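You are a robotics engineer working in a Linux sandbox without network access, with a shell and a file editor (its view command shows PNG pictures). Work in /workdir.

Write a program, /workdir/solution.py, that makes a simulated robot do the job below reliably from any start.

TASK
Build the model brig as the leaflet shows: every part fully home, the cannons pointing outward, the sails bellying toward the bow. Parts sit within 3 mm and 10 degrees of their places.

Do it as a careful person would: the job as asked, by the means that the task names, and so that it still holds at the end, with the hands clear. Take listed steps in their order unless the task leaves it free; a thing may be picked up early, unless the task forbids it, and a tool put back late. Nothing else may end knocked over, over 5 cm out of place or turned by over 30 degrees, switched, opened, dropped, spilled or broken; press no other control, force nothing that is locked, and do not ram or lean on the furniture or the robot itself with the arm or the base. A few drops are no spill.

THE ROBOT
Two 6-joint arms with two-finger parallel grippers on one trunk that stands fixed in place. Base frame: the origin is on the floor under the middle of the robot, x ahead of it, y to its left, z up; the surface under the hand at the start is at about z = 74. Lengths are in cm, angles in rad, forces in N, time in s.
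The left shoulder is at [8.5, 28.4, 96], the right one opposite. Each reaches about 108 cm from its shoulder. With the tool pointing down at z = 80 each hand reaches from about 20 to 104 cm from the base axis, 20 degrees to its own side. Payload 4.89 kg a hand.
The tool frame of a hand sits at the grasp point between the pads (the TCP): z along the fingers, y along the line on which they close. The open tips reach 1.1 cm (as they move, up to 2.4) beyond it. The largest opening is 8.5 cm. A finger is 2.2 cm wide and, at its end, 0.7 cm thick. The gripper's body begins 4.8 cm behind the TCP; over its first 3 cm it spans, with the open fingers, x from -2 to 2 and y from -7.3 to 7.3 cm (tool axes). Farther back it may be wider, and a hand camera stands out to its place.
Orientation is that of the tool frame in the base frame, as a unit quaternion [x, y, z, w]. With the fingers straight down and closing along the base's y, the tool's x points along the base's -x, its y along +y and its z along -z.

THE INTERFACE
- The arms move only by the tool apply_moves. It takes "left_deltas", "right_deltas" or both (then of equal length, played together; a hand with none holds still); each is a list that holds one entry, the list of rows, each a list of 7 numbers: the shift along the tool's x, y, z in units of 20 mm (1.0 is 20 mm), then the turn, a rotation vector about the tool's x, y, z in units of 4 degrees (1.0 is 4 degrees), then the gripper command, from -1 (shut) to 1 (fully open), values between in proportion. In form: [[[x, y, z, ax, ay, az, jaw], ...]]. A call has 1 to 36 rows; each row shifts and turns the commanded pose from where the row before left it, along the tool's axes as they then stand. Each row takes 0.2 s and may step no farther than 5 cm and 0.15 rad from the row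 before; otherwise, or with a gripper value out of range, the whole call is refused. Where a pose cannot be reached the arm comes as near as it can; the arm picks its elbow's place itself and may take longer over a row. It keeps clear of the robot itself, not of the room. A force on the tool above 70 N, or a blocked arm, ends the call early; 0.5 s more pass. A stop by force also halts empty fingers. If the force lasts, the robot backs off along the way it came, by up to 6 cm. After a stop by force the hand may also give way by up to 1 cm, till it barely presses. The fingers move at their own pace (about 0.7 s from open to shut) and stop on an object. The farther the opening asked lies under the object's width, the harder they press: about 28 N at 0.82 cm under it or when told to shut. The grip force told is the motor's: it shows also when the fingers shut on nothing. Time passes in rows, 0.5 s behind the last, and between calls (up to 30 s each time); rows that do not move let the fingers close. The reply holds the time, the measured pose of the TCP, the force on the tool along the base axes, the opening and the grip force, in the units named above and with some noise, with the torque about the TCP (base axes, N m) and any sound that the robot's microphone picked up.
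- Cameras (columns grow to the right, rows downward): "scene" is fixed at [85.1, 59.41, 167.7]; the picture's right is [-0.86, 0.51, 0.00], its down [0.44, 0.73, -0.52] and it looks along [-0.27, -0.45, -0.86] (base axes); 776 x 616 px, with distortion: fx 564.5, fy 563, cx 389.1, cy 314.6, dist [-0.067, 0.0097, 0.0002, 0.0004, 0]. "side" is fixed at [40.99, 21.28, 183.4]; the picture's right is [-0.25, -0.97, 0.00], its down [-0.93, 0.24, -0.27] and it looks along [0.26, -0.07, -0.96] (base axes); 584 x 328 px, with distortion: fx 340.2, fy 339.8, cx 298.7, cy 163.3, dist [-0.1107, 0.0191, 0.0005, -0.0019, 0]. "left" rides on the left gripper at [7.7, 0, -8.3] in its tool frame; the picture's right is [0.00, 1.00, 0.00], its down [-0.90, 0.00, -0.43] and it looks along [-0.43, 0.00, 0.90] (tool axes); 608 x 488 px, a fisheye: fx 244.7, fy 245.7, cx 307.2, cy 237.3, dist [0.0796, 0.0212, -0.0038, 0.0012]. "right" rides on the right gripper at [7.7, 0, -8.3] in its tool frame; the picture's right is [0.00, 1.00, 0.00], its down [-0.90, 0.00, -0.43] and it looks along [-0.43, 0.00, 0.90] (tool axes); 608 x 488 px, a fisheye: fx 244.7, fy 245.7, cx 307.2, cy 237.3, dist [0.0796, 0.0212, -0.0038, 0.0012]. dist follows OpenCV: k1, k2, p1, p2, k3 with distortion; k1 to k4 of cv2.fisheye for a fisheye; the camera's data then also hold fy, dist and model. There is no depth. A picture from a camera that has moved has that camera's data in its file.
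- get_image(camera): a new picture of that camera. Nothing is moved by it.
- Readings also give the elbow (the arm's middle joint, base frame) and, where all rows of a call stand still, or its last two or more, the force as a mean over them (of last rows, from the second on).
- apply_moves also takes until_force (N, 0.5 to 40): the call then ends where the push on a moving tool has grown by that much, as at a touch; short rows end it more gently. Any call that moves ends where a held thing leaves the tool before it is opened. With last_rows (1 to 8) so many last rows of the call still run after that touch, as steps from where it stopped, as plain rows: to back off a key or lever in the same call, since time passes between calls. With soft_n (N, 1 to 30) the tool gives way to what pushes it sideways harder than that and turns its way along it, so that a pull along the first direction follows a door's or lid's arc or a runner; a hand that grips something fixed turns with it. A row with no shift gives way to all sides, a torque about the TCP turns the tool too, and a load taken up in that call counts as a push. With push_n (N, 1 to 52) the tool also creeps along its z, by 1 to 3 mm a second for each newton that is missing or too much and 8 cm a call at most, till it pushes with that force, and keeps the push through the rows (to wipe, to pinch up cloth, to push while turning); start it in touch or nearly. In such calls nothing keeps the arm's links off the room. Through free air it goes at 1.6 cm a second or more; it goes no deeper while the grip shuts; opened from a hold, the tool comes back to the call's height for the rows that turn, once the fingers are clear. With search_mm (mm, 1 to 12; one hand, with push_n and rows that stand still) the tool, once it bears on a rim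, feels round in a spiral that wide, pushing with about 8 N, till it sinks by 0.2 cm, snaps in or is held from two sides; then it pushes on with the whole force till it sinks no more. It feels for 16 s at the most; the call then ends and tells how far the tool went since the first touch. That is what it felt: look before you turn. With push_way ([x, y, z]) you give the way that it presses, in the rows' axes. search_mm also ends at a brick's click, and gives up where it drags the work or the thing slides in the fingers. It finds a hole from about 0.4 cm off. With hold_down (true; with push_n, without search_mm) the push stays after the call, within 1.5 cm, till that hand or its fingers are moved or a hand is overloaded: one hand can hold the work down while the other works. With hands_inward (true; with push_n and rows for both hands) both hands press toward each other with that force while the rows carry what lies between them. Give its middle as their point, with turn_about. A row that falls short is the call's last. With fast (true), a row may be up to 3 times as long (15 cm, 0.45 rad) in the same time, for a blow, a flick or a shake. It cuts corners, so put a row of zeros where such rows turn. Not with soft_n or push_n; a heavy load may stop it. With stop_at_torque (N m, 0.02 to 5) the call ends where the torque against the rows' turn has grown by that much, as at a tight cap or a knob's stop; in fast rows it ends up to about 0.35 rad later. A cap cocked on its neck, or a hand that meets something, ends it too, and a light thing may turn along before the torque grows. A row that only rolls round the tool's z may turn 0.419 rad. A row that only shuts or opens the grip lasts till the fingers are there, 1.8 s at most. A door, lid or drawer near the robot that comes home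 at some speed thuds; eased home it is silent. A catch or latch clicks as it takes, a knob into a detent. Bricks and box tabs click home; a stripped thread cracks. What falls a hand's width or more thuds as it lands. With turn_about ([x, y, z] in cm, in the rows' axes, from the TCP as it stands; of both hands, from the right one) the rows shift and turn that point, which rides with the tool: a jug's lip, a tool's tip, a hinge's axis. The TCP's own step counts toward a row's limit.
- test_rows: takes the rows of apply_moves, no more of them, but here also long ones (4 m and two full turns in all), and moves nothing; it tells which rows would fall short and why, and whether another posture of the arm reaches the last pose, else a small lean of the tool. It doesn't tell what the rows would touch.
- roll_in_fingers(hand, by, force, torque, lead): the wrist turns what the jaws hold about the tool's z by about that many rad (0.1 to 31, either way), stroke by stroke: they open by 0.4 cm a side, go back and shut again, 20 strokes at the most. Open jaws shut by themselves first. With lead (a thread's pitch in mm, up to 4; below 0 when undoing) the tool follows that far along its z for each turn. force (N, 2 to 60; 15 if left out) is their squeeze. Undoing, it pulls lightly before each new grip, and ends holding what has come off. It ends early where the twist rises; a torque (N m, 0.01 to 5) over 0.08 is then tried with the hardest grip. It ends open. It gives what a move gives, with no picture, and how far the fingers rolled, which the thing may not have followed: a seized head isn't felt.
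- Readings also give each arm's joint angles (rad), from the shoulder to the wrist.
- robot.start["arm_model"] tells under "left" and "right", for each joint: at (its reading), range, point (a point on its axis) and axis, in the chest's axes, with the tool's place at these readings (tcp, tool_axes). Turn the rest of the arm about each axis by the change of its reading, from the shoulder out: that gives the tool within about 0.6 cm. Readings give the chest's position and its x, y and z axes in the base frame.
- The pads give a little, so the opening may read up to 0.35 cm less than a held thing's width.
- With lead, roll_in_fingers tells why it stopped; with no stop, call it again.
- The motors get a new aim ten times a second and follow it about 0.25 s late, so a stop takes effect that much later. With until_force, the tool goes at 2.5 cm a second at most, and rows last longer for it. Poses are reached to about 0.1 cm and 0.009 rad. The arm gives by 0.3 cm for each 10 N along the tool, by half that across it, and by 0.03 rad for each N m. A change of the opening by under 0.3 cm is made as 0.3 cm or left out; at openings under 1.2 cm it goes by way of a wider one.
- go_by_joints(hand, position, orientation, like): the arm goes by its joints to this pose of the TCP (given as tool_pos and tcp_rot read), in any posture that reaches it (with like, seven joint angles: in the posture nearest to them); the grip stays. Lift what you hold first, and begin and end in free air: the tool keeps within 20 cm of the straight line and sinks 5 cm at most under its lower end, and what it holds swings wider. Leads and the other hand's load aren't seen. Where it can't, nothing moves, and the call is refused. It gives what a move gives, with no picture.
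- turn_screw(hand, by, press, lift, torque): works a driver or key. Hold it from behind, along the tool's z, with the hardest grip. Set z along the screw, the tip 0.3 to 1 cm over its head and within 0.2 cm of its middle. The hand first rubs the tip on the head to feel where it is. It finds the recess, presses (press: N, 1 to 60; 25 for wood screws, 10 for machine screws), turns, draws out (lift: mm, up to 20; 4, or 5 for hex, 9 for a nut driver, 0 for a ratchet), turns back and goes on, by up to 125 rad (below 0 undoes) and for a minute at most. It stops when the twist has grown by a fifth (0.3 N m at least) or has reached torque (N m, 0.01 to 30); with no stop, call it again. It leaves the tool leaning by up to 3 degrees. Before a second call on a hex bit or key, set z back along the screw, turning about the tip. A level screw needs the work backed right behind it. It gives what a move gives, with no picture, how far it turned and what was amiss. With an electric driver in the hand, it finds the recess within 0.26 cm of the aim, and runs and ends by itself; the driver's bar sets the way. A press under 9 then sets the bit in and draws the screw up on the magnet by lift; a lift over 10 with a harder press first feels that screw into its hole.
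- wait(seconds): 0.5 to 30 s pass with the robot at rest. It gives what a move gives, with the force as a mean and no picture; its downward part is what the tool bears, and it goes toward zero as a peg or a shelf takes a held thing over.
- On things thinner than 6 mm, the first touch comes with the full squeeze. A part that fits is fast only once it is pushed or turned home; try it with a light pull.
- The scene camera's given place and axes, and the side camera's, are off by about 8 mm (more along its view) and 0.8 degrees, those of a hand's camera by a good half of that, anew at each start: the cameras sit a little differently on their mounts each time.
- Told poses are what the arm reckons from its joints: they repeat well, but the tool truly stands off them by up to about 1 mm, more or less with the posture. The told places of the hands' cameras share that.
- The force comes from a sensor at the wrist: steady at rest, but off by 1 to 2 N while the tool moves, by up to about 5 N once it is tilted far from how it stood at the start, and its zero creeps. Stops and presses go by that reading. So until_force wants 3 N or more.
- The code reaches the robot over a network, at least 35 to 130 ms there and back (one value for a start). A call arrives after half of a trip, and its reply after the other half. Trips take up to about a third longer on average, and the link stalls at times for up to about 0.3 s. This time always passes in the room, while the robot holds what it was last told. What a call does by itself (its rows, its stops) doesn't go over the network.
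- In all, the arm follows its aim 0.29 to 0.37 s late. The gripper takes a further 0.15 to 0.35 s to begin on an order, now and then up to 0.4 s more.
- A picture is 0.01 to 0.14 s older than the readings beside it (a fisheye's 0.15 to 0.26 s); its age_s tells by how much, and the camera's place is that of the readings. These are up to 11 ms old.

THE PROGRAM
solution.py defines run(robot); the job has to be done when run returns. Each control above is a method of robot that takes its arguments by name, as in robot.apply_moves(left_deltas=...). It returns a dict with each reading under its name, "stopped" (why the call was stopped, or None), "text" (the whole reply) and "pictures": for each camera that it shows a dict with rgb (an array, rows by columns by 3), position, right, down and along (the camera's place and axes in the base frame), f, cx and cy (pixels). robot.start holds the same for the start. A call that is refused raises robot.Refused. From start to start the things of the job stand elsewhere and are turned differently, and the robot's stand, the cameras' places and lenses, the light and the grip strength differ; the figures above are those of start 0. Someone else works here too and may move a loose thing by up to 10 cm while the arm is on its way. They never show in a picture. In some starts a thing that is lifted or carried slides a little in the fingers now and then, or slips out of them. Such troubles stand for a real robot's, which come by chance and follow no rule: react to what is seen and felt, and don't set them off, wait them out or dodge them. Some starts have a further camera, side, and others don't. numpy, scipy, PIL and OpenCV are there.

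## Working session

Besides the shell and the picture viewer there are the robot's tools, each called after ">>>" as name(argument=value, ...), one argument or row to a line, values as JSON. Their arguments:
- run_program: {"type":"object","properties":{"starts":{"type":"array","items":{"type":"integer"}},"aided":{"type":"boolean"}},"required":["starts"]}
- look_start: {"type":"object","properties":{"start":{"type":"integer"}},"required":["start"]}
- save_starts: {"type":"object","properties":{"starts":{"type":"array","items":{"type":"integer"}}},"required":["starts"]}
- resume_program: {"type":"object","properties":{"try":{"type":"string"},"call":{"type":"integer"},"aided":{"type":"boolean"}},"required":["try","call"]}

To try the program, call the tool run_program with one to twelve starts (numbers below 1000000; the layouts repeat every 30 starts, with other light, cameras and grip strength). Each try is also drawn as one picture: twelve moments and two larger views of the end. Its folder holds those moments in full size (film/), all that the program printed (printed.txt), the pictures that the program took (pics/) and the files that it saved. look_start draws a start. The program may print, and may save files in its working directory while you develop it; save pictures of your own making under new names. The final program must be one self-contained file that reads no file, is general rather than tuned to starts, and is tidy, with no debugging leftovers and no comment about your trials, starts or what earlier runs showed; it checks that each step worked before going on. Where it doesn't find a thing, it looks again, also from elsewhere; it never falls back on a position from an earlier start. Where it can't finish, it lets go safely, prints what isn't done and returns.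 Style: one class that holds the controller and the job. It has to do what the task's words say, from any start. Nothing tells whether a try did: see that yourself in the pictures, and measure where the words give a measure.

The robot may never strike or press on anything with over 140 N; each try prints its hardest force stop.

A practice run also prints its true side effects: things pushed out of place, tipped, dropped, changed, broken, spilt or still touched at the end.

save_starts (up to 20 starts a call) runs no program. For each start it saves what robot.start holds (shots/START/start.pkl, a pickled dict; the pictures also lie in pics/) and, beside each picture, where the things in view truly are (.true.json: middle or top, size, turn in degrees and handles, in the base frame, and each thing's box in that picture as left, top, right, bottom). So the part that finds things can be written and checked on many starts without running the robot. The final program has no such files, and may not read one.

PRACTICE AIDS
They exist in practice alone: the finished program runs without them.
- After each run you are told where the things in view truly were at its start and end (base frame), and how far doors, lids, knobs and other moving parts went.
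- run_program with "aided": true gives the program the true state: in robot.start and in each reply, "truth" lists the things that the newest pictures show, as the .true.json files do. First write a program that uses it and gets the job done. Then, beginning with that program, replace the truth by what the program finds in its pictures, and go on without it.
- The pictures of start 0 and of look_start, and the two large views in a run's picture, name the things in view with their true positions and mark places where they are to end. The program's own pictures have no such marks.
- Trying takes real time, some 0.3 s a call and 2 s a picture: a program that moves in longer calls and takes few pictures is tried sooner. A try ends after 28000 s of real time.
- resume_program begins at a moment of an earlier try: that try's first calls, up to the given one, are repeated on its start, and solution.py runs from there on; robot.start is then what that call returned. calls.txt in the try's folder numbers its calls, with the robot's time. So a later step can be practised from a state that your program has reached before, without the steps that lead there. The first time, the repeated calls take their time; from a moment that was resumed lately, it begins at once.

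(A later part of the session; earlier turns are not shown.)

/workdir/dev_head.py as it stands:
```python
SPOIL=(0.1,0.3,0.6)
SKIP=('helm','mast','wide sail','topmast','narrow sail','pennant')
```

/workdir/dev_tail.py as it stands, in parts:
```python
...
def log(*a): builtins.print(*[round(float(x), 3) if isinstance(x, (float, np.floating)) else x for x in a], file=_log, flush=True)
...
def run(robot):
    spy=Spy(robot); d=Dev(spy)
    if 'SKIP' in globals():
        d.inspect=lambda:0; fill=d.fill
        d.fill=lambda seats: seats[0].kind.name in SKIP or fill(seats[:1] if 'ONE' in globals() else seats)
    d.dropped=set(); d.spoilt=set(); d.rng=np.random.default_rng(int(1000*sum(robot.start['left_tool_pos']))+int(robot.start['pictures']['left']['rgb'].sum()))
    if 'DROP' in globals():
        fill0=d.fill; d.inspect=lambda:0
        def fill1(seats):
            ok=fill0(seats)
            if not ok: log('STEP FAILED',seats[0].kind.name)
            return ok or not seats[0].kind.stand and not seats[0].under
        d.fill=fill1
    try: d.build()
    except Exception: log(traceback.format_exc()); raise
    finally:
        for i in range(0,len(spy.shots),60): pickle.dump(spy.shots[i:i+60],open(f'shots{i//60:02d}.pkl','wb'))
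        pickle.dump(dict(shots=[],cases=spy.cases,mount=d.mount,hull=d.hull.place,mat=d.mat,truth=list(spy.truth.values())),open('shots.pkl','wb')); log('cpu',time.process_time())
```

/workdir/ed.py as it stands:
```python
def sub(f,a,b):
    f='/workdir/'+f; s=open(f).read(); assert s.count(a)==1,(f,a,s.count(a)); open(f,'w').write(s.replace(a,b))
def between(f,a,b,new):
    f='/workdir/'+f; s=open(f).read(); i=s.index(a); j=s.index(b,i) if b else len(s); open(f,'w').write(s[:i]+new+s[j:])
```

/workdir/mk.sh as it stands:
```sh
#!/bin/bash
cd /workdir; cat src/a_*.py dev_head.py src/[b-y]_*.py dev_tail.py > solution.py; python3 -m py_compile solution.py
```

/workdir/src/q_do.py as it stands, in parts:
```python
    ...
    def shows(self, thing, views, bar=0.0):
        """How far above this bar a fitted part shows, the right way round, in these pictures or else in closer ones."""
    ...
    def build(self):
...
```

```bash
cd /workdir; python3 sumlog.py 027_start98 027_start78 027_start1002 027_start1003 027_start1004 | sed 's/EXAMINE stray [^F]*F:/EX:/g; s/ up [-0-9.]* sc [0-9]*//g' | cut -c1-330; grep -h proud runs/027*/log.txt | sort | awk '{a[$2]=a[$2]" "$NF}END{for(k in a)print k,a[k]}'; grep -h '^stray' runs/027*/log.txt | tr '\n' ';'
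```

```text
## 027_start98
 hull 0.851 calibrated 0.908 calibrated 0.861 SWEEP EX:cannon [50.74 21.5 74.88] sh 0.53 UNSURE EX:cannon [51.03 31.53 74.86] sh 0.51 UNSURE EXAMINE F:cannon [60.64 21.02 74.85] sh 0.51 sure
t123 cannon S l c0.6 w1.6: A0.54 L0.44 R226/0.83 SPOIL leave [0.3 0.07 0.] H2.7 P0.50 FAILED cannon EX:cannon [67.47 6.06 82.04] sh 0.44 UNSURE
t221 cannon S l c0.6 w1.6: A0.48 L0.42 R206/0.84 t0.49 s0.14 L0.41 p15:0.11 H4.2 P0.05
t313 cannon S l c1.3 w1.6: A0.45 L0.43 R230/0.86 t0.49 s0.05 L0.34 p15:0.05 H4.4 P0.03
t367 boat S l c0.1 w2.2: A0.70 L0.61 R124/0.83 SPOIL leave [0.23 0.26 -0.] H1.5 P0.55 FAILED boat EX:boat [70.32 10.47 82.24] sh 0.64 UNSURE
t455 deck house S l c0.4 w4.2: A0.48 L0.62 R64/0.76 SPOIL leave [0.06 0.31 -0.] H4.1 P0.47 FAILED deck house EX:deck house [70.06 23.83 81.93] sh 0.59 UNSURE
end t 563 cpu 81.531
## 027_start78
 hull 0.88 calibrated 0.919 calibrated 0.906 SWEEP EX:cannon [59.57 14.7 74.81] sh 0.48 sure EX:cannon [56.5 4.48 74.81] sh 0.47 sure EX:cannon [49.17 9.17 74.82] sh 0.46 UNSURE EX:cannon [60.38 7.1 74.81] sh 0.47 sure
t139 cannon S r c0.6 w1.6: A0.42 L0.44 R247/0.85 t0.62 s-0.03 L0.47 p15:-0.13 H4.5 P0.04
t189 cannon S l c0.6 w1.6: A0.43 L0.39 R229/0.85 t0.76 s0.15 L0.41 p15:0.16 L0.33 p30:-0.18 H4.8 P-0.03
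t319 boat S l c0.1 w2.2: A0.68 L0.61 R134/0.85 SPOIL leave [0. 0.38 0.] H1.6 P0.40 FAILED boat EX:boat [70.01 0.91 81.95] sh 0.67 UNSURE
t366 boat S r c0.2 w2.2: A0.70 L0.47 R157/0.87 t-0.03 L0.56 p15:-0.03 H3.7 P-0.08 EX:deck house [49.75 -6.41 74.8] sh 0.61 UNSURE
t424 deck house S l c0.4 w4.2: A0.60 L0.66 R82/0.79 SPOIL search [0.06 -0.12 -0.] t0.57 s0.01 L0.47[0 -1 -2][-0.35 0. -0.43] turn [0.02 -7.61 -0.16] p15:0.62 L0.64 R66/0.84 t-0.02 L0.49[0 -1 0][0.06 0.02 -0.26] turn [0.07 -0.03 -0.04] p15:0.01 H5.4 P-0.00
end t 513 cpu 85.65
## 027_start1002
 hull 0.899 calibrated 0.907 calibrated 0.919 SWEEP EX:cannon [82.99 35.89 74.54] sh 0.67 UNSURE
t90 cannon S l c0.6 w1.6: A0.57 L0.57 R354/0.95 SPOIL leave [0.29 0. -0.] H4.1 P0.68 FAILED cannon EX:cannon [73.11 9.59 81.97] sh 0.52 UNSURE
t282 cannon S l c1.1 w1.6: A0.62 L0.48 R246/0.93 t0.13 L0.48 p15:0.14 L0.47 p30:0.04 H4.7 P-0.04
t327 boat S l c0.1 w2.2: A0.79 L0.69 R143/0.92 SPOIL leave [0. 0.26 0.] H1.6 P0.40 FAILED boat EX:boat [70.01 5.72 81.93] sh 0.77 UNSURE
t371 boat S l c0.2 w2.2: A0.77 L0.67 R117/0.88 t-0.01 L0.71 p15:0.00 H3.9 P-0.10 EX:deck house [50.28 11.99 74.77] sh 0.70 UNSURE
t424 deck house S l c0.4 w4.2: A0.69 L0.75 R74/0.91 SPOIL leave [0.08 0.31 -0.] H4.7 P0.41 FAILED deck house EX:deck house [70.02 18.63 81.9] sh 0.71 UNSURE
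t482 deck house S l c0.5 w4.2: A0.69 L0.76 R84/0.88 t0.39 s-0.07 L0.74 p15:-0.07 H5.5 P0.01
end t 546 cpu 83.105
## 027_start1003
 hull 0.88 calibrated 0.918 calibrated 0.918 SWEEP EX:cannon [53.88 13.5 74.84] sh 0.48 UNSURE
t94 cannon S l c0.6 w1.6: A0.59 L0.54 R249/0.91 SPOIL leave [-0.38 -0.02 0.] H3.6 P0.68 FAILED cannon EX:cannon [71.78 9.41 82.] sh 0.58 UNSURE
t243 cannon R l c2.9 w4.1: A0.47 SET_DOWN L0.59 EXAMINE F:cannon [57.58 8.49 74.85] sh 0.58 sure
t332 cannon R l c2.6 w1.6: A0.46 SET_DOWN L0.57 EXAMINE F:cannon [57.46 8.39 74.84] sh 0.56 sure
t415 boat S l c0.2 w2.2: A0.79 L0.66 R126/0.91 SPOIL search [0.08 0.23 0.] t0.58 s0.19 L0.48[0 -1 3][0.41 -0.03 -0.37] turn [0.21 11.4 0.43] p15:0.80 L0.62 R111/0.89 t0.64 s-0.12 L0.64 p15:-0.04 H3.6 P-0.04
t502 deck house S l c0.4 w4.2: A0.62 L0.71 R92/0.89 SPOIL leave [-0.08 -0.28 0.] H4.5 P0.45 FAILED deck house EX:deck house [75.07 17.92 81.91] sh 0.68 UNSURE
t552 deck house S l c0.5 w4.2: A0.58 L0.73 R64/0.88 t0.47 s-0.01 L0.73 p15:-0.05 H5.5 P0.07
end t 609 cpu 87.086
## 027_start1004
 hull 0.854 calibrated 0.873 calibrated 0.897 SWEEP
t72 cannon S l c0.6 w1.6: A0.50 L0.48 R236/0.91 SPOIL search [-0.14 -0.1 0.] t0.61 s0.00 L0.40 p15:0.01 H4.6 P0.00
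t262 boat S l c0.1 w2.2: A0.82 L0.69 R134/0.79 SPOIL leave [0. -0.29 -0.] H3.6 P0.45 FAILED boat EX:boat [70.01 9.97 81.9] sh 0.78 UNSURE
t357 deck house S l c0.4 w4.2: A0.63 L0.65[0 4 0][0.03 -0.02 1.04] turn [-0.14 1.6 -0.02] R82/0.89 t-0.04 L0.76 p15:-0.05 H5.8 P0.05
end t 403 cpu 56.488
cannon  -0.023 -0.028 -0.029 -0.035 -0.046 0.003 0.003 0.006 0.006 0.014 0.02 0.03 0.03 0.035 0.037 0.041 0.046 0.046 0.05 0.056 0.503 0.676 0.681
deck  -0.003 0.015 0.052 0.056 0.065 0.414 0.445 0.466
boat  -0.042 -0.045 -0.046 -0.081 -0.095 0.395 0.4 0.445 0.548
stray 24/0.67 20/0.57;stray 10/0.52 None;stray 14/0.77 None;stray 101/0.70 104/0.70;stray 65/0.71 None;stray 26/0.57 23/0.48;stray 13/0.58 None;stray 66/0.68 None;stray 15/0.78 None;stray 22/0.48 21/0.48;stray 24/0.49 21/0.47;stray 23/0.47 22/0.46;stray 26/0.48 24/0.47;stray 8/0.67 None;stray 92/0.61 93/0.61;stray 24/0.60 21/0.53;stray 23/0.60 21/0.51;stray 10/0.44 None;stray 12/0.64 None;stray 69/0.59 None;
```

```bash
cd /workdir && python3 - <<'E'
from ed import *
sub('dev_tail.py','    try: d.build()\n','''    if 'CLOSE' in globals():
        ins=d.inspect
        def ins1():
            ok=ins(); log('CLOSE')
            for s in d.seats[:7]+d.seats[-2:]:
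                if s.part: d.shows(s.part,[],s.part.clarity/3)
            return ok
        d.inspect=ins1
    try: d.build()
''')
E
echo "CLOSE=1" > dev_head.py; ./mk.sh; rm -rf old/src11; cp -r src old/src11; ls runs/027_start98
```

```text
calls.txt
film
film.png
log.txt
pics
printed.txt
shots.pkl
shots00.pkl
shots01.pkl
solution.py
```

>>> run_program(
  starts=[1005,1006,1007,1008,1009,1010,1011,1012,1013,1014],
)

```text
start 1005: the program ran to its end; ended at 958 s after 473 calls; force stops 0; side effects: none; picture: runs/028_start1005/film.png
truly, at the start (base frame, cm): ship cannon middle [60.4, 0.5, 76.1], turned 90.0 degrees; ship cannon middle [69.9, 46.0, 74.8], turned -113.0 degrees; ship cannon middle [66.4, 6.4, 76.1], turned 44.0 degrees; ship cannon middle [60.7, 4.4, 76.1], turned -81.0 degrees; deck house middle [57.3, -18.6, 76.7], turned -142.0 degrees; ship boat middle [61.4, -5.2, 76.0], turned -128.0 degrees; ship helm middle [55.0, -5.0, 76.8], turned -106.0 degrees; thick mast middle [81.0, -32.0, 80.9], turned -90.0 degrees; wide sail middle [78.0, 36.2, 78.9], turned -90.0 degrees; topmast middle [64.5, -28.2, 79.5], turned -144.0 degrees; narrow sail middle [62.0, 36.2, 79.1], turned -90.0 degrees; pennant middle [75.3, -43.7, 76.8], turned -4.0 degrees; thick mast middle [81.0, -39.0, 80.9], turned -90.0 degrees; wide sail middle [78.0, 28.7, 78.9], turned -90.0 degrees; topmast middle [68.2, -34.7, 79.5], turned -114.0 degrees; narrow sail middle [62.0, 28.7, 79.1], turned -90.0 degrees
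truly, at the end (base frame, cm): ship cannon middle [78.7, 4.6, 82.9], turned 90.0 degrees; ship cannon middle [71.3, -4.0, 82.9], turned -89.0 degrees; deck house middle [74.9, 13.3, 83.5], turned 90.0 degrees; ship boat middle [75.0, 0.3, 82.8], turned -90.0 degrees; ship helm middle [74.9, 18.4, 83.6], turned -90.0 degrees; thick mast middle [75.0, -8.5, 86.1], turned -90.0 degrees; wide sail middle [75.0, -9.3, 88.0], turned -90.0 degrees; topmast middle [75.0, 8.3, 95.6], turned -180.0 degrees; narrow sail middle [75.0, 7.4, 96.4], turned -90.0 degrees; pennant middle [75.1, -9.9, 101.0], turned -90.0 degrees; thick mast middle [75.0, 8.3, 86.1], turned -90.0 degrees; wide sail middle [75.0, 7.5, 88.0], turned -90.0 degrees; topmast middle [75.0, -8.5, 95.5], turned -90.0 degrees; narrow sail middle [75.1, -9.3, 96.4], turned -90.0 degrees; pennant middle [75.0, 6.8, 101.0], turned -90.0 degrees
The brig is built.

start 1006: the program ran to its end; ended at 1519 s after 682 calls; force stops 0; side effects: none; picture: runs/028_start1006/film.png
truly, at the start (base frame, cm): ship cannon middle [60.4, 14.6, 76.1], turned 152.0 degrees; ship cannon middle [62.2, 25.2, 76.1], turned -65.0 degrees; ship cannon middle [65.7, 15.0, 76.1], turned -88.0 degrees; ship cannon middle [68.9, 9.4, 76.1], turned -33.0 degrees; deck house middle [61.4, -1.5, 76.7], turned -105.0 degrees; ship boat middle [69.4, 2.0, 76.0], turned -90.0 degrees; ship helm middle [68.9, -16.8, 76.8], turned 150.0 degrees; thick mast middle [86.0, -27.0, 80.9], turned -90.0 degrees; wide sail middle [83.0, 41.2, 78.9], turned -90.0 degrees; topmast middle [91.7, -33.8, 79.5], turned -94.0 degrees; narrow sail middle [67.0, 41.2, 79.1], turned -90.0 degrees; pennant middle [73.8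, -26.5, 76.8], turned 4.0 degrees; thick mast middle [86.0, -34.0, 80.9], turned -90.0 degrees; wide sail middle [83.0, 33.7, 78.9], turned -90.0 degrees; topmast middle [64.8, -34.9, 79.5], turned 135.0 degrees; narrow sail middle [67.0, 33.7, 79.1], turned -90.0 degrees
truly, at the end (base frame, cm): ship cannon middle [76.4, 9.6, 82.9], turned -91.0 degrees; ship cannon middle [83.8, 1.1, 82.9], turned 90.0 degrees; ship cannon middle [76.4, 1.1, 82.9], turned -90.0 degrees; ship cannon middle [83.8, 9.6, 82.9], turned 90.0 degrees; deck house middle [80.2, 18.4, 83.5], turned -90.0 degrees; ship boat middle [80.1, 5.3, 82.8], turned -91.0 degrees; ship helm middle [80.2, 23.5, 83.6], turned -90.0 degrees; thick mast middle [80.2, 13.4, 86.1], turned -90.0 degrees; wide sail middle [80.1, -4.2, 88.0], turned -90.0 degrees; topmast middle [80.2, 13.3, 95.5], turned -90.0 degrees; narrow sail middle [80.2, 12.4, 96.4], turned -90.0 degrees; pennant middle [80.1, -4.9, 101.0], turned -90.0 degrees; thick mast middle [80.1, -3.4, 86.1], turned -90.0 degrees; wide sail middle [80.2, 12.5, 88.0], turned -90.0 degrees; topmast middle [80.1, -3.5, 95.6], turned 180.0 degrees; narrow sail middle [80.1, -4.3, 96.4], turned -90.0 degrees
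The brig is built.

start 1007: the program ran to its end; ended at 1012 s after 498 calls; force stops 0; side effects: none; picture: runs/028_start1007/film.png
truly, at the start (base frame, cm): ship cannon middle [46.0, 7.4, 74.8], turned -172.0 degrees; ship cannon middle [50.7, 29.2, 76.1], turned 65.0 degrees; ship cannon middle [58.4, 26.3, 76.1], turned -87.0 degrees; ship cannon middle [58.7, 19.9, 76.1], turned 14.0 degrees; deck house middle [60.3, -0.4, 76.7], turned 3.0 degrees; ship boat middle [56.1, 8.3, 76.0], turned -106.0 degrees; ship helm middle [54.2, 1.3, 76.8], turned 66.0 degrees; thick mast middle [76.0, -17.0, 80.9], turned -90.0 degrees; wide sail middle [73.0, 51.2, 78.9], turned -90.0 degrees; topmast middle [55.0, -27.9, 79.5], turned -78.0 degrees; narrow sail middle [57.0, 51.2, 79.1], turned -90.0 degrees; pennant middle [60.9, -14.6, 76.8], turned 151.0 degrees; thick mast middle [76.0, -24.0, 80.9], turned -90.0 degrees; wide sail middle [73.0, 43.7, 78.9], turned -90.0 degrees; topmast middle [49.3, -17.4, 79.5], turned -178.0 degrees; narrow sail middle [57.0, 43.7, 79.1], turned -90.0 degrees
truly, at the end (base frame, cm): ship cannon middle [66.3, 19.5, 82.9], turned -90.0 degrees; ship cannon middle [73.7, 11.0, 82.9], turned 90.0 degrees; ship cannon middle [66.3, 11.0, 82.9], turned -90.0 degrees; ship cannon middle [73.7, 19.5, 82.9], turned 90.0 degrees; deck house middle [70.0, 28.3, 83.5], turned -90.0 degrees; ship boat middle [70.0, 15.3, 82.8], turned -90.0 degrees; ship helm middle [70.0, 33.4, 83.6], turned 90.0 degrees; thick mast middle [70.0, 23.3, 86.1], turned -90.0 degrees; wide sail middle [70.1, 22.4, 88.0], turned -90.0 degrees; topmast middle [70.1, 6.4, 95.6], turned -90.0 degrees; narrow sail middle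 [70.1, 22.4, 96.4], turned -90.0 degrees; pennant middle [70.1, 5.0, 101.0], turned -90.0 degrees; thick mast middle [70.0, 6.5, 86.1], turned -90.0 degrees; wide sail middle [70.0, 5.6, 88.0], turned -90.0 degrees; topmast middle [70.1, 23.2, 95.6], turned -90.0 degrees; narrow sail middle [70.1, 5.6, 96.4], turned -90.0 degrees
The brig is built.

start 1008: the program ran to its end; ended at 939 s after 456 calls; force stops 0; side effects: none; picture: runs/028_start1008/film.png
truly, at the start (base frame, cm): ship cannon middle [48.9, 8.5, 76.1], turned -23.0 degrees; ship cannon middle [59.0, 14.1, 76.1], turned -45.0 degrees; ship cannon middle [61.2, 7.1, 76.1], turned 90.0 degrees; ship cannon middle [55.7, 4.4, 76.1], turned -81.0 degrees; deck house middle [49.8, -6.4, 76.7], turned 78.0 degrees; ship boat middle [57.6, -1.5, 76.0], turned -87.0 degrees; ship helm middle [61.1, -11.1, 76.8], turned 137.0 degrees; thick mast middle [76.0, -32.0, 80.9], turned -90.0 degrees; wide sail middle [73.0, 36.2, 78.9], turned -90.0 degrees; topmast middle [69.1, -29.8, 79.5], turned -37.0 degrees; narrow sail middle [57.0, 36.2, 79.1], turned -90.0 degrees; pennant middle [58.5, -42.3, 76.8], turned -36.0 degrees; thick mast middle [76.0, -39.0, 80.9], turned -90.0 degrees; wide sail middle [73.0, 28.7, 78.9], turned -90.0 degrees; topmast middle [69.4, -38.1, 79.5], turned 115.0 degrees; narrow sail middle [57.0, 28.7, 79.1], turned -90.0 degrees
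truly, at the end (base frame, cm): ship cannon middle [66.4, -4.0, 82.9], turned -90.0 degrees; ship cannon middle [73.7, -4.0, 82.9], turned 90.0 degrees; ship cannon middle [73.7, 4.5, 82.9], turned 90.0 degrees; ship cannon middle [66.3, 4.5, 82.9], turned -90.0 degrees; deck house middle [70.0, 13.3, 83.5], turned 90.0 degrees; ship boat middle [70.0, 0.2, 82.8], turned -90.0 degrees; ship helm middle [70.0, 18.4, 83.6], turned 90.0 degrees; thick mast middle [70.0, -8.5, 86.1], turned -90.0 degrees; wide sail middle [70.0, -9.4, 88.0], turned -90.0 degrees; topmast middle [70.1, 8.3, 95.5], turned 0.0 degrees; narrow sail middle [70.1, 7.4, 96.4], turned -90.0 degrees; pennant middle [70.0, -10.1, 101.0], turned -90.0 degrees; thick mast middle [70.0, 8.3, 86.1], turned -90.0 degrees; wide sail middle [70.0, 7.4, 88.0], turned -90.0 degrees; topmast middle [70.1, -8.6, 95.6], turned 90.0 degrees; narrow sail middle [70.1, -9.4, 96.4], turned -90.0 degrees
The brig is built.

start 1009: the program ran to its end; ended at 901 s after 429 calls; force stops 0; side effects: none; picture: runs/028_start1009/film.png
truly, at the start (base frame, cm): ship cannon middle [42.8, 37.7, 76.1], turned -162.0 degrees; ship cannon middle [53.9, -6.0, 76.1], turned 179.0 degrees; ship cannon middle [51.0, 18.1, 76.1], turned -76.0 degrees; ship cannon middle [53.8, 13.7, 76.1], turned 59.0 degrees; deck house middle [47.6, -2.9, 76.7], turned -153.0 degrees; ship boat middle [51.5, 6.5, 76.0], turned -84.0 degrees; ship helm middle [45.0, -10.8, 76.8], turned -135.0 degrees; thick mast middle [71.0, -22.0, 80.9], turned -90.0 degrees; wide sail middle [68.0, 46.2, 78.9], turned -90.0 degrees; topmast middle [64.7, -19.0, 79.5], turned 163.0 degrees; narrow sail middle [52.0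, 46.2, 79.1], turned -90.0 degrees; pennant middle [57.7, -23.0, 76.8], turned 117.0 degrees; thick mast middle [71.0, -29.0, 80.9], turned -90.0 degrees; wide sail middle [68.0, 38.7, 78.9], turned -90.0 degrees; topmast middle [59.2, -31.8, 79.5], turned 57.0 degrees; narrow sail middle [52.0, 38.7, 79.1], turned -90.0 degrees
truly, at the end (base frame, cm): ship cannon middle [68.6, 14.5, 82.9], turned 91.0 degrees; ship cannon middle [61.2, 14.5, 82.9], turned -89.0 degrees; ship cannon middle [61.3, 6.0, 82.9], turned -90.0 degrees; ship cannon middle [68.7, 6.0, 82.9], turned 91.0 degrees; deck house middle [64.8, 23.3, 83.5], turned 91.0 degrees; ship boat middle [64.9, 10.3, 82.8], turned -89.0 degrees; ship helm middle [64.7, 28.4, 83.6], turned -90.0 degrees; thick mast middle [64.9, 18.3, 86.1], turned -89.0 degrees; wide sail middle [64.9, 17.4, 88.0], turned -89.0 degrees; topmast middle [64.9, 18.2, 95.5], turned -179.0 degrees; narrow sail middle [64.9, 17.4, 96.4], turned -89.0 degrees; pennant middle [64.9, 16.8, 101.0], turned -90.0 degrees; thick mast middle [65.0, 1.5, 86.1], turned -89.0 degrees; wide sail middle [65.1, 0.6, 88.0], turned -90.0 degrees; topmast middle [65.1, 1.4, 95.6], turned 91.0 degrees; narrow sail middle [65.1, 0.6, 96.4], turned -89.0 degrees
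The brig is built.

start 1010: the program ran to its end; ended at 1018 s after 494 calls; force stops 0; side effects: none; picture: runs/028_start1010/film.png
truly, at the start (base frame, cm): ship cannon middle [51.6, 57.1, 76.1], turned 45.0 degrees; ship cannon middle [43.6, 44.1, 76.1], turned -3.0 degrees; ship cannon middle [56.1, 22.5, 76.1], turned -93.0 degrees; ship cannon middle [51.0, 17.9, 76.1], turned -134.0 degrees; deck house middle [45.2, 8.7, 76.7], turned 69.0 degrees; ship boat middle [54.7, 10.0, 76.0], turned 147.0 degrees; ship helm middle [45.3, -5.5, 76.8], turned -113.0 degrees; thick mast middle [71.0, -17.0, 80.9], turned -90.0 degrees; wide sail middle [68.0, 51.2, 78.9], turned -90.0 degrees; topmast middle [66.2, -16.3, 79.5], turned 37.0 degrees; narrow sail middle [52.0, 51.2, 79.1], turned -90.0 degrees; pennant middle [44.6, -23.4, 76.8], turned 179.0 degrees; thick mast middle [71.0, -24.0, 80.9], turned -90.0 degrees; wide sail middle [68.0, 43.7, 78.9], turned -90.0 degrees; topmast middle [83.7, -9.3, 75.0], turned 94.0 degrees; narrow sail middle [52.0, 43.7, 79.1], turned -90.0 degrees
truly, at the end (base frame, cm): ship cannon middle [68.7, 11.0, 82.9], turned 90.0 degrees; ship cannon middle [68.7, 19.5, 82.9], turned 90.0 degrees; ship cannon middle [61.3, 11.0, 82.9], turned -90.0 degrees; ship cannon middle [61.3, 19.5, 82.9], turned -89.0 degrees; deck house middle [65.0, 28.3, 83.5], turned 90.0 degrees; ship boat middle [65.0, 15.2, 82.8], turned -90.0 degrees; ship helm middle [65.0, 33.4, 83.6], turned -90.0 degrees; thick mast middle [65.0, 23.3, 86.1], turned -90.0 degrees; wide sail middle [65.1, 22.4, 88.0], turned -90.0 degrees; topmast middle [65.1, 6.4, 95.5], turned 0.0 degrees; narrow sail middle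 [65.1, 22.4, 96.4], turned -90.0 degrees; pennant middle [65.1, 5.1, 101.0], turned -90.0 degrees; thick mast middle [65.0, 6.5, 86.1], turned -90.0 degrees; wide sail middle [65.1, 5.6, 88.0], turned -90.0 degrees; topmast middle [65.1, 23.2, 95.6], turned -180.0 degrees; narrow sail middle [65.1, 5.6, 96.4], turned -90.0 degrees
The brig is built.

start 1011: the program ran to its end; ended at 1112 s after 515 calls; force stops 0; side effects: none; picture: runs/028_start1011/film.png
truly, at the start (base frame, cm): ship cannon middle [44.1, 27.1, 76.1], turned -177.0 degrees; ship cannon middle [61.5, 59.1, 75.3], turned -2.0 degrees; ship cannon middle [50.7, 25.0, 76.1], turned -88.0 degrees; ship cannon middle [50.9, 20.6, 76.1], turned 60.0 degrees; deck house middle [44.0, 3.0, 76.7], turned -67.0 degrees; ship boat middle [51.5, 11.5, 76.0], turned -84.0 degrees; ship helm middle [54.6, 1.9, 76.8], turned 135.0 degrees; thick mast middle [71.0, -17.0, 80.9], turned -90.0 degrees; wide sail middle [68.0, 51.2, 78.9], turned -90.0 degrees; topmast middle [53.8, -26.3, 79.5], turned -62.0 degrees; narrow sail middle [52.0, 51.2, 79.1], turned -90.0 degrees; pennant middle [52.1, -12.2, 76.8], turned -127.0 degrees; thick mast middle [71.0, -24.0, 80.9], turned -90.0 degrees; wide sail middle [68.0, 43.7, 78.9], turned -90.0 degrees; topmast middle [44.9, -20.3, 79.5], turned 120.0 degrees; narrow sail middle [52.0, 43.7, 79.1], turned -90.0 degrees
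truly, at the end (base frame, cm): ship cannon middle [68.5, 19.6, 82.9], turned 90.0 degrees; ship cannon middle [61.2, 19.5, 82.9], turned -90.0 degrees; ship cannon middle [61.2, 11.0, 82.9], turned -89.0 degrees; ship cannon middle [68.6, 11.1, 82.9], turned 91.0 degrees; deck house middle [64.7, 28.3, 83.5], turned 90.0 degrees; ship boat middle [64.9, 15.3, 82.8], turned -90.0 degrees; ship helm middle [64.7, 33.4, 83.6], turned -90.0 degrees; thick mast middle [64.8, 23.3, 86.1], turned -90.0 degrees; wide sail middle [64.8, 22.5, 88.0], turned -89.0 degrees; topmast middle [65.0, 6.5, 95.6], turned 0.0 degrees; narrow sail middle [65.0, 5.6, 96.4], turned -90.0 degrees; pennant middle [65.0, 5.1, 101.0], turned -90.0 degrees; thick mast middle [64.9, 6.5, 86.1], turned -90.0 degrees; wide sail middle [65.0, 5.7, 88.0], turned -89.0 degrees; topmast middle [64.8, 23.3, 95.5], turned -180.0 degrees; narrow sail middle [64.8, 22.4, 96.4], turned -90.0 degrees
The brig is built.

start 1012: the program ran to its end; ended at 968 s after 457 calls; force stops 0; side effects: none; picture: runs/028_start1012/film.png
truly, at the start (base frame, cm): ship cannon middle [64.5, 19.3, 76.1], turned -52.0 degrees; ship cannon middle [60.7, 4.6, 76.1], turned -140.0 degrees; ship cannon middle [70.6, 12.1, 76.1], turned 10.0 degrees; ship cannon middle [64.7, 13.4, 76.1], turned -15.0 degrees; deck house middle [59.7, -9.1, 76.7], turned 14.0 degrees; ship boat middle [66.5, 1.5, 76.0], turned -84.0 degrees; ship helm middle [66.5, -8.7, 76.8], turned 130.0 degrees; thick mast middle [86.0, -27.0, 80.9], turned -90.0 degrees; wide sail middle [83.0, 41.2, 78.9], turned -90.0 degrees; topmast middle [67.3, -33.0, 79.5], turned -14.0 degrees; narrow sail middle [67.0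, 41.2, 79.1], turned -90.0 degrees; pennant middle [73.1, -37.2, 76.8], turned -92.0 degrees; thick mast middle [86.0, -34.0, 80.9], turned -90.0 degrees; wide sail middle [83.0, 33.7, 78.9], turned -90.0 degrees; topmast middle [59.1, -26.6, 79.5], turned -83.0 degrees; narrow sail middle [67.0, 33.7, 79.1], turned -90.0 degrees
truly, at the end (base frame, cm): ship cannon middle [76.2, 1.0, 82.9], turned -90.0 degrees; ship cannon middle [76.2, 9.6, 82.9], turned -90.0 degrees; ship cannon middle [83.6, 1.0, 82.9], turned 90.0 degrees; ship cannon middle [83.6, 9.5, 82.9], turned 90.0 degrees; deck house middle [80.0, 18.3, 83.5], turned -90.0 degrees; ship boat middle [80.0, 5.3, 82.8], turned -90.0 degrees; ship helm middle [80.0, 23.4, 83.6], turned 89.0 degrees; thick mast middle [80.0, 13.3, 86.1], turned -90.0 degrees; wide sail middle [79.8, -4.4, 88.0], turned -91.0 degrees; topmast middle [79.9, -3.6, 95.6], turned 0.0 degrees; narrow sail middle [80.0, 12.3, 96.4], turned -90.0 degrees; pennant middle [79.9, -5.0, 101.0], turned -90.0 degrees; thick mast middle [79.9, -3.5, 86.1], turned -90.0 degrees; wide sail middle [80.0, 12.4, 88.0], turned -90.0 degrees; topmast middle [80.0, 13.2, 95.6], turned 0.0 degrees; narrow sail middle [79.9, -4.4, 96.4], turned -90.0 degrees
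The brig is built.

start 1013: the program ran to its end; ended at 985 s after 465 calls; force stops 0; side effects: none; picture: runs/028_start1013/film.png
truly, at the start (base frame, cm): ship cannon middle [43.3, 10.4, 76.1], turned -64.0 degrees; ship cannon middle [42.6, 17.0, 76.1], turned -52.0 degrees; ship cannon middle [51.4, 4.5, 76.1], turned 120.0 degrees; ship cannon middle [50.7, -0.6, 76.1], turned -81.0 degrees; deck house middle [47.1, -17.5, 76.7], turned -7.0 degrees; ship boat middle [53.7, -8.1, 76.0], turned 89.0 degrees; ship helm middle [59.6, -52.7, 74.9], turned 135.0 degrees; thick mast middle [71.0, -37.0, 80.9], turned -90.0 degrees; wide sail middle [68.0, 31.2, 78.9], turned -90.0 degrees; topmast middle [59.7, -45.2, 79.5], turned 14.0 degrees; narrow sail middle [52.0, 31.2, 79.1], turned -90.0 degrees; pennant middle [48.6, -43.8, 76.8], turned -47.0 degrees; thick mast middle [71.0, -44.0, 80.9], turned -90.0 degrees; wide sail middle [68.0, 23.7, 78.9], turned -90.0 degrees; topmast middle [76.3, -32.2, 79.5], turned -5.0 degrees; narrow sail middle [52.0, 23.7, 79.1], turned -90.0 degrees
truly, at the end (base frame, cm): ship cannon middle [68.7, -0.5, 82.9], turned 90.0 degrees; ship cannon middle [61.3, -0.5, 82.9], turned -90.0 degrees; ship cannon middle [68.7, -9.0, 82.9], turned 90.0 degrees; ship cannon middle [61.3, -9.0, 82.9], turned -90.0 degrees; deck house middle [65.0, 8.3, 83.5], turned 91.0 degrees; ship boat middle [65.0, -4.7, 82.8], turned 90.0 degrees; ship helm middle [65.0, 13.4, 83.6], turned 90.0 degrees; thick mast middle [65.0, -13.5, 86.1], turned -90.0 degrees; wide sail middle [65.0, -14.4, 88.0], turned -89.0 degrees; topmast middle [65.0, -13.5, 95.5], turned 0.0 degrees; narrow sail middle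 [65.0, 2.4, 96.4], turned -90.0 degrees; pennant middle [65.1, 1.8, 101.0], turned -90.0 degrees; thick mast middle [65.0, 3.3, 86.1], turned -90.0 degrees; wide sail middle [65.0, 2.5, 88.0], turned -90.0 degrees; topmast middle [65.0, 3.3, 95.6], turned 0.0 degrees; narrow sail middle [65.1, -14.4, 96.4], turned -90.0 degrees
The brig is built.

start 1014: the program ran to its end; ended at 1022 s after 475 calls; force stops 0; side effects: none; picture: runs/028_start1014/film.png
truly, at the start (base frame, cm): ship cannon middle [76.0, 49.7, 75.3], turned -68.0 degrees; ship cannon middle [55.5, -9.7, 76.1], turned 40.0 degrees; ship cannon middle [55.4, 1.4, 76.1], turned 8.0 degrees; ship cannon middle [55.7, 13.8, 76.1], turned -44.0 degrees; deck house middle [43.8, -15.6, 76.7], turned 94.0 degrees; ship boat middle [51.5, 1.5, 76.0], turned -84.0 degrees; ship helm middle [50.5, -8.9, 76.8], turned 3.0 degrees; thick mast middle [71.0, -27.0, 80.9], turned -90.0 degrees; wide sail middle [68.0, 41.2, 78.9], turned -90.0 degrees; topmast middle [54.7, -21.6, 79.5], turned 139.0 degrees; narrow sail middle [52.0, 41.2, 79.1], turned -90.0 degrees; pennant middle [48.8, -26.0, 76.8], turned -17.0 degrees; thick mast middle [71.0, -34.0, 80.9], turned -90.0 degrees; wide sail middle [68.0, 33.7, 78.9], turned -90.0 degrees; topmast middle [45.3, -32.4, 79.5], turned -128.0 degrees; narrow sail middle [52.0, 33.7, 79.1], turned -90.0 degrees
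truly, at the end (base frame, cm): ship cannon middle [61.2, 1.0, 82.9], turned -89.0 degrees; ship cannon middle [68.6, 9.5, 82.9], turned 90.0 degrees; ship cannon middle [68.5, 1.0, 82.9], turned 90.0 degrees; ship cannon middle [61.2, 9.5, 82.9], turned -90.0 degrees; deck house middle [65.0, 18.3, 83.5], turned 90.0 degrees; ship boat middle [64.9, 5.2, 82.8], turned -91.0 degrees; ship helm middle [65.1, 23.4, 83.6], turned 90.0 degrees; thick mast middle [65.0, 13.3, 86.1], turned -91.0 degrees; wide sail middle [64.9, 12.4, 88.0], turned -91.0 degrees; topmast middle [65.0, 13.2, 95.6], turned 180.0 degrees; narrow sail middle [65.0, 12.4, 96.4], turned -90.0 degrees; pennant middle [64.9, -5.0, 101.0], turned -90.0 degrees; thick mast middle [64.8, -3.5, 86.1], turned -90.0 degrees; wide sail middle [64.8, -4.4, 88.0], turned -90.0 degrees; topmast middle [64.8, -3.6, 95.6], turned -90.0 degrees; narrow sail middle [64.8, -4.4, 96.4], turned -90.0 degrees
The brig is built.
```

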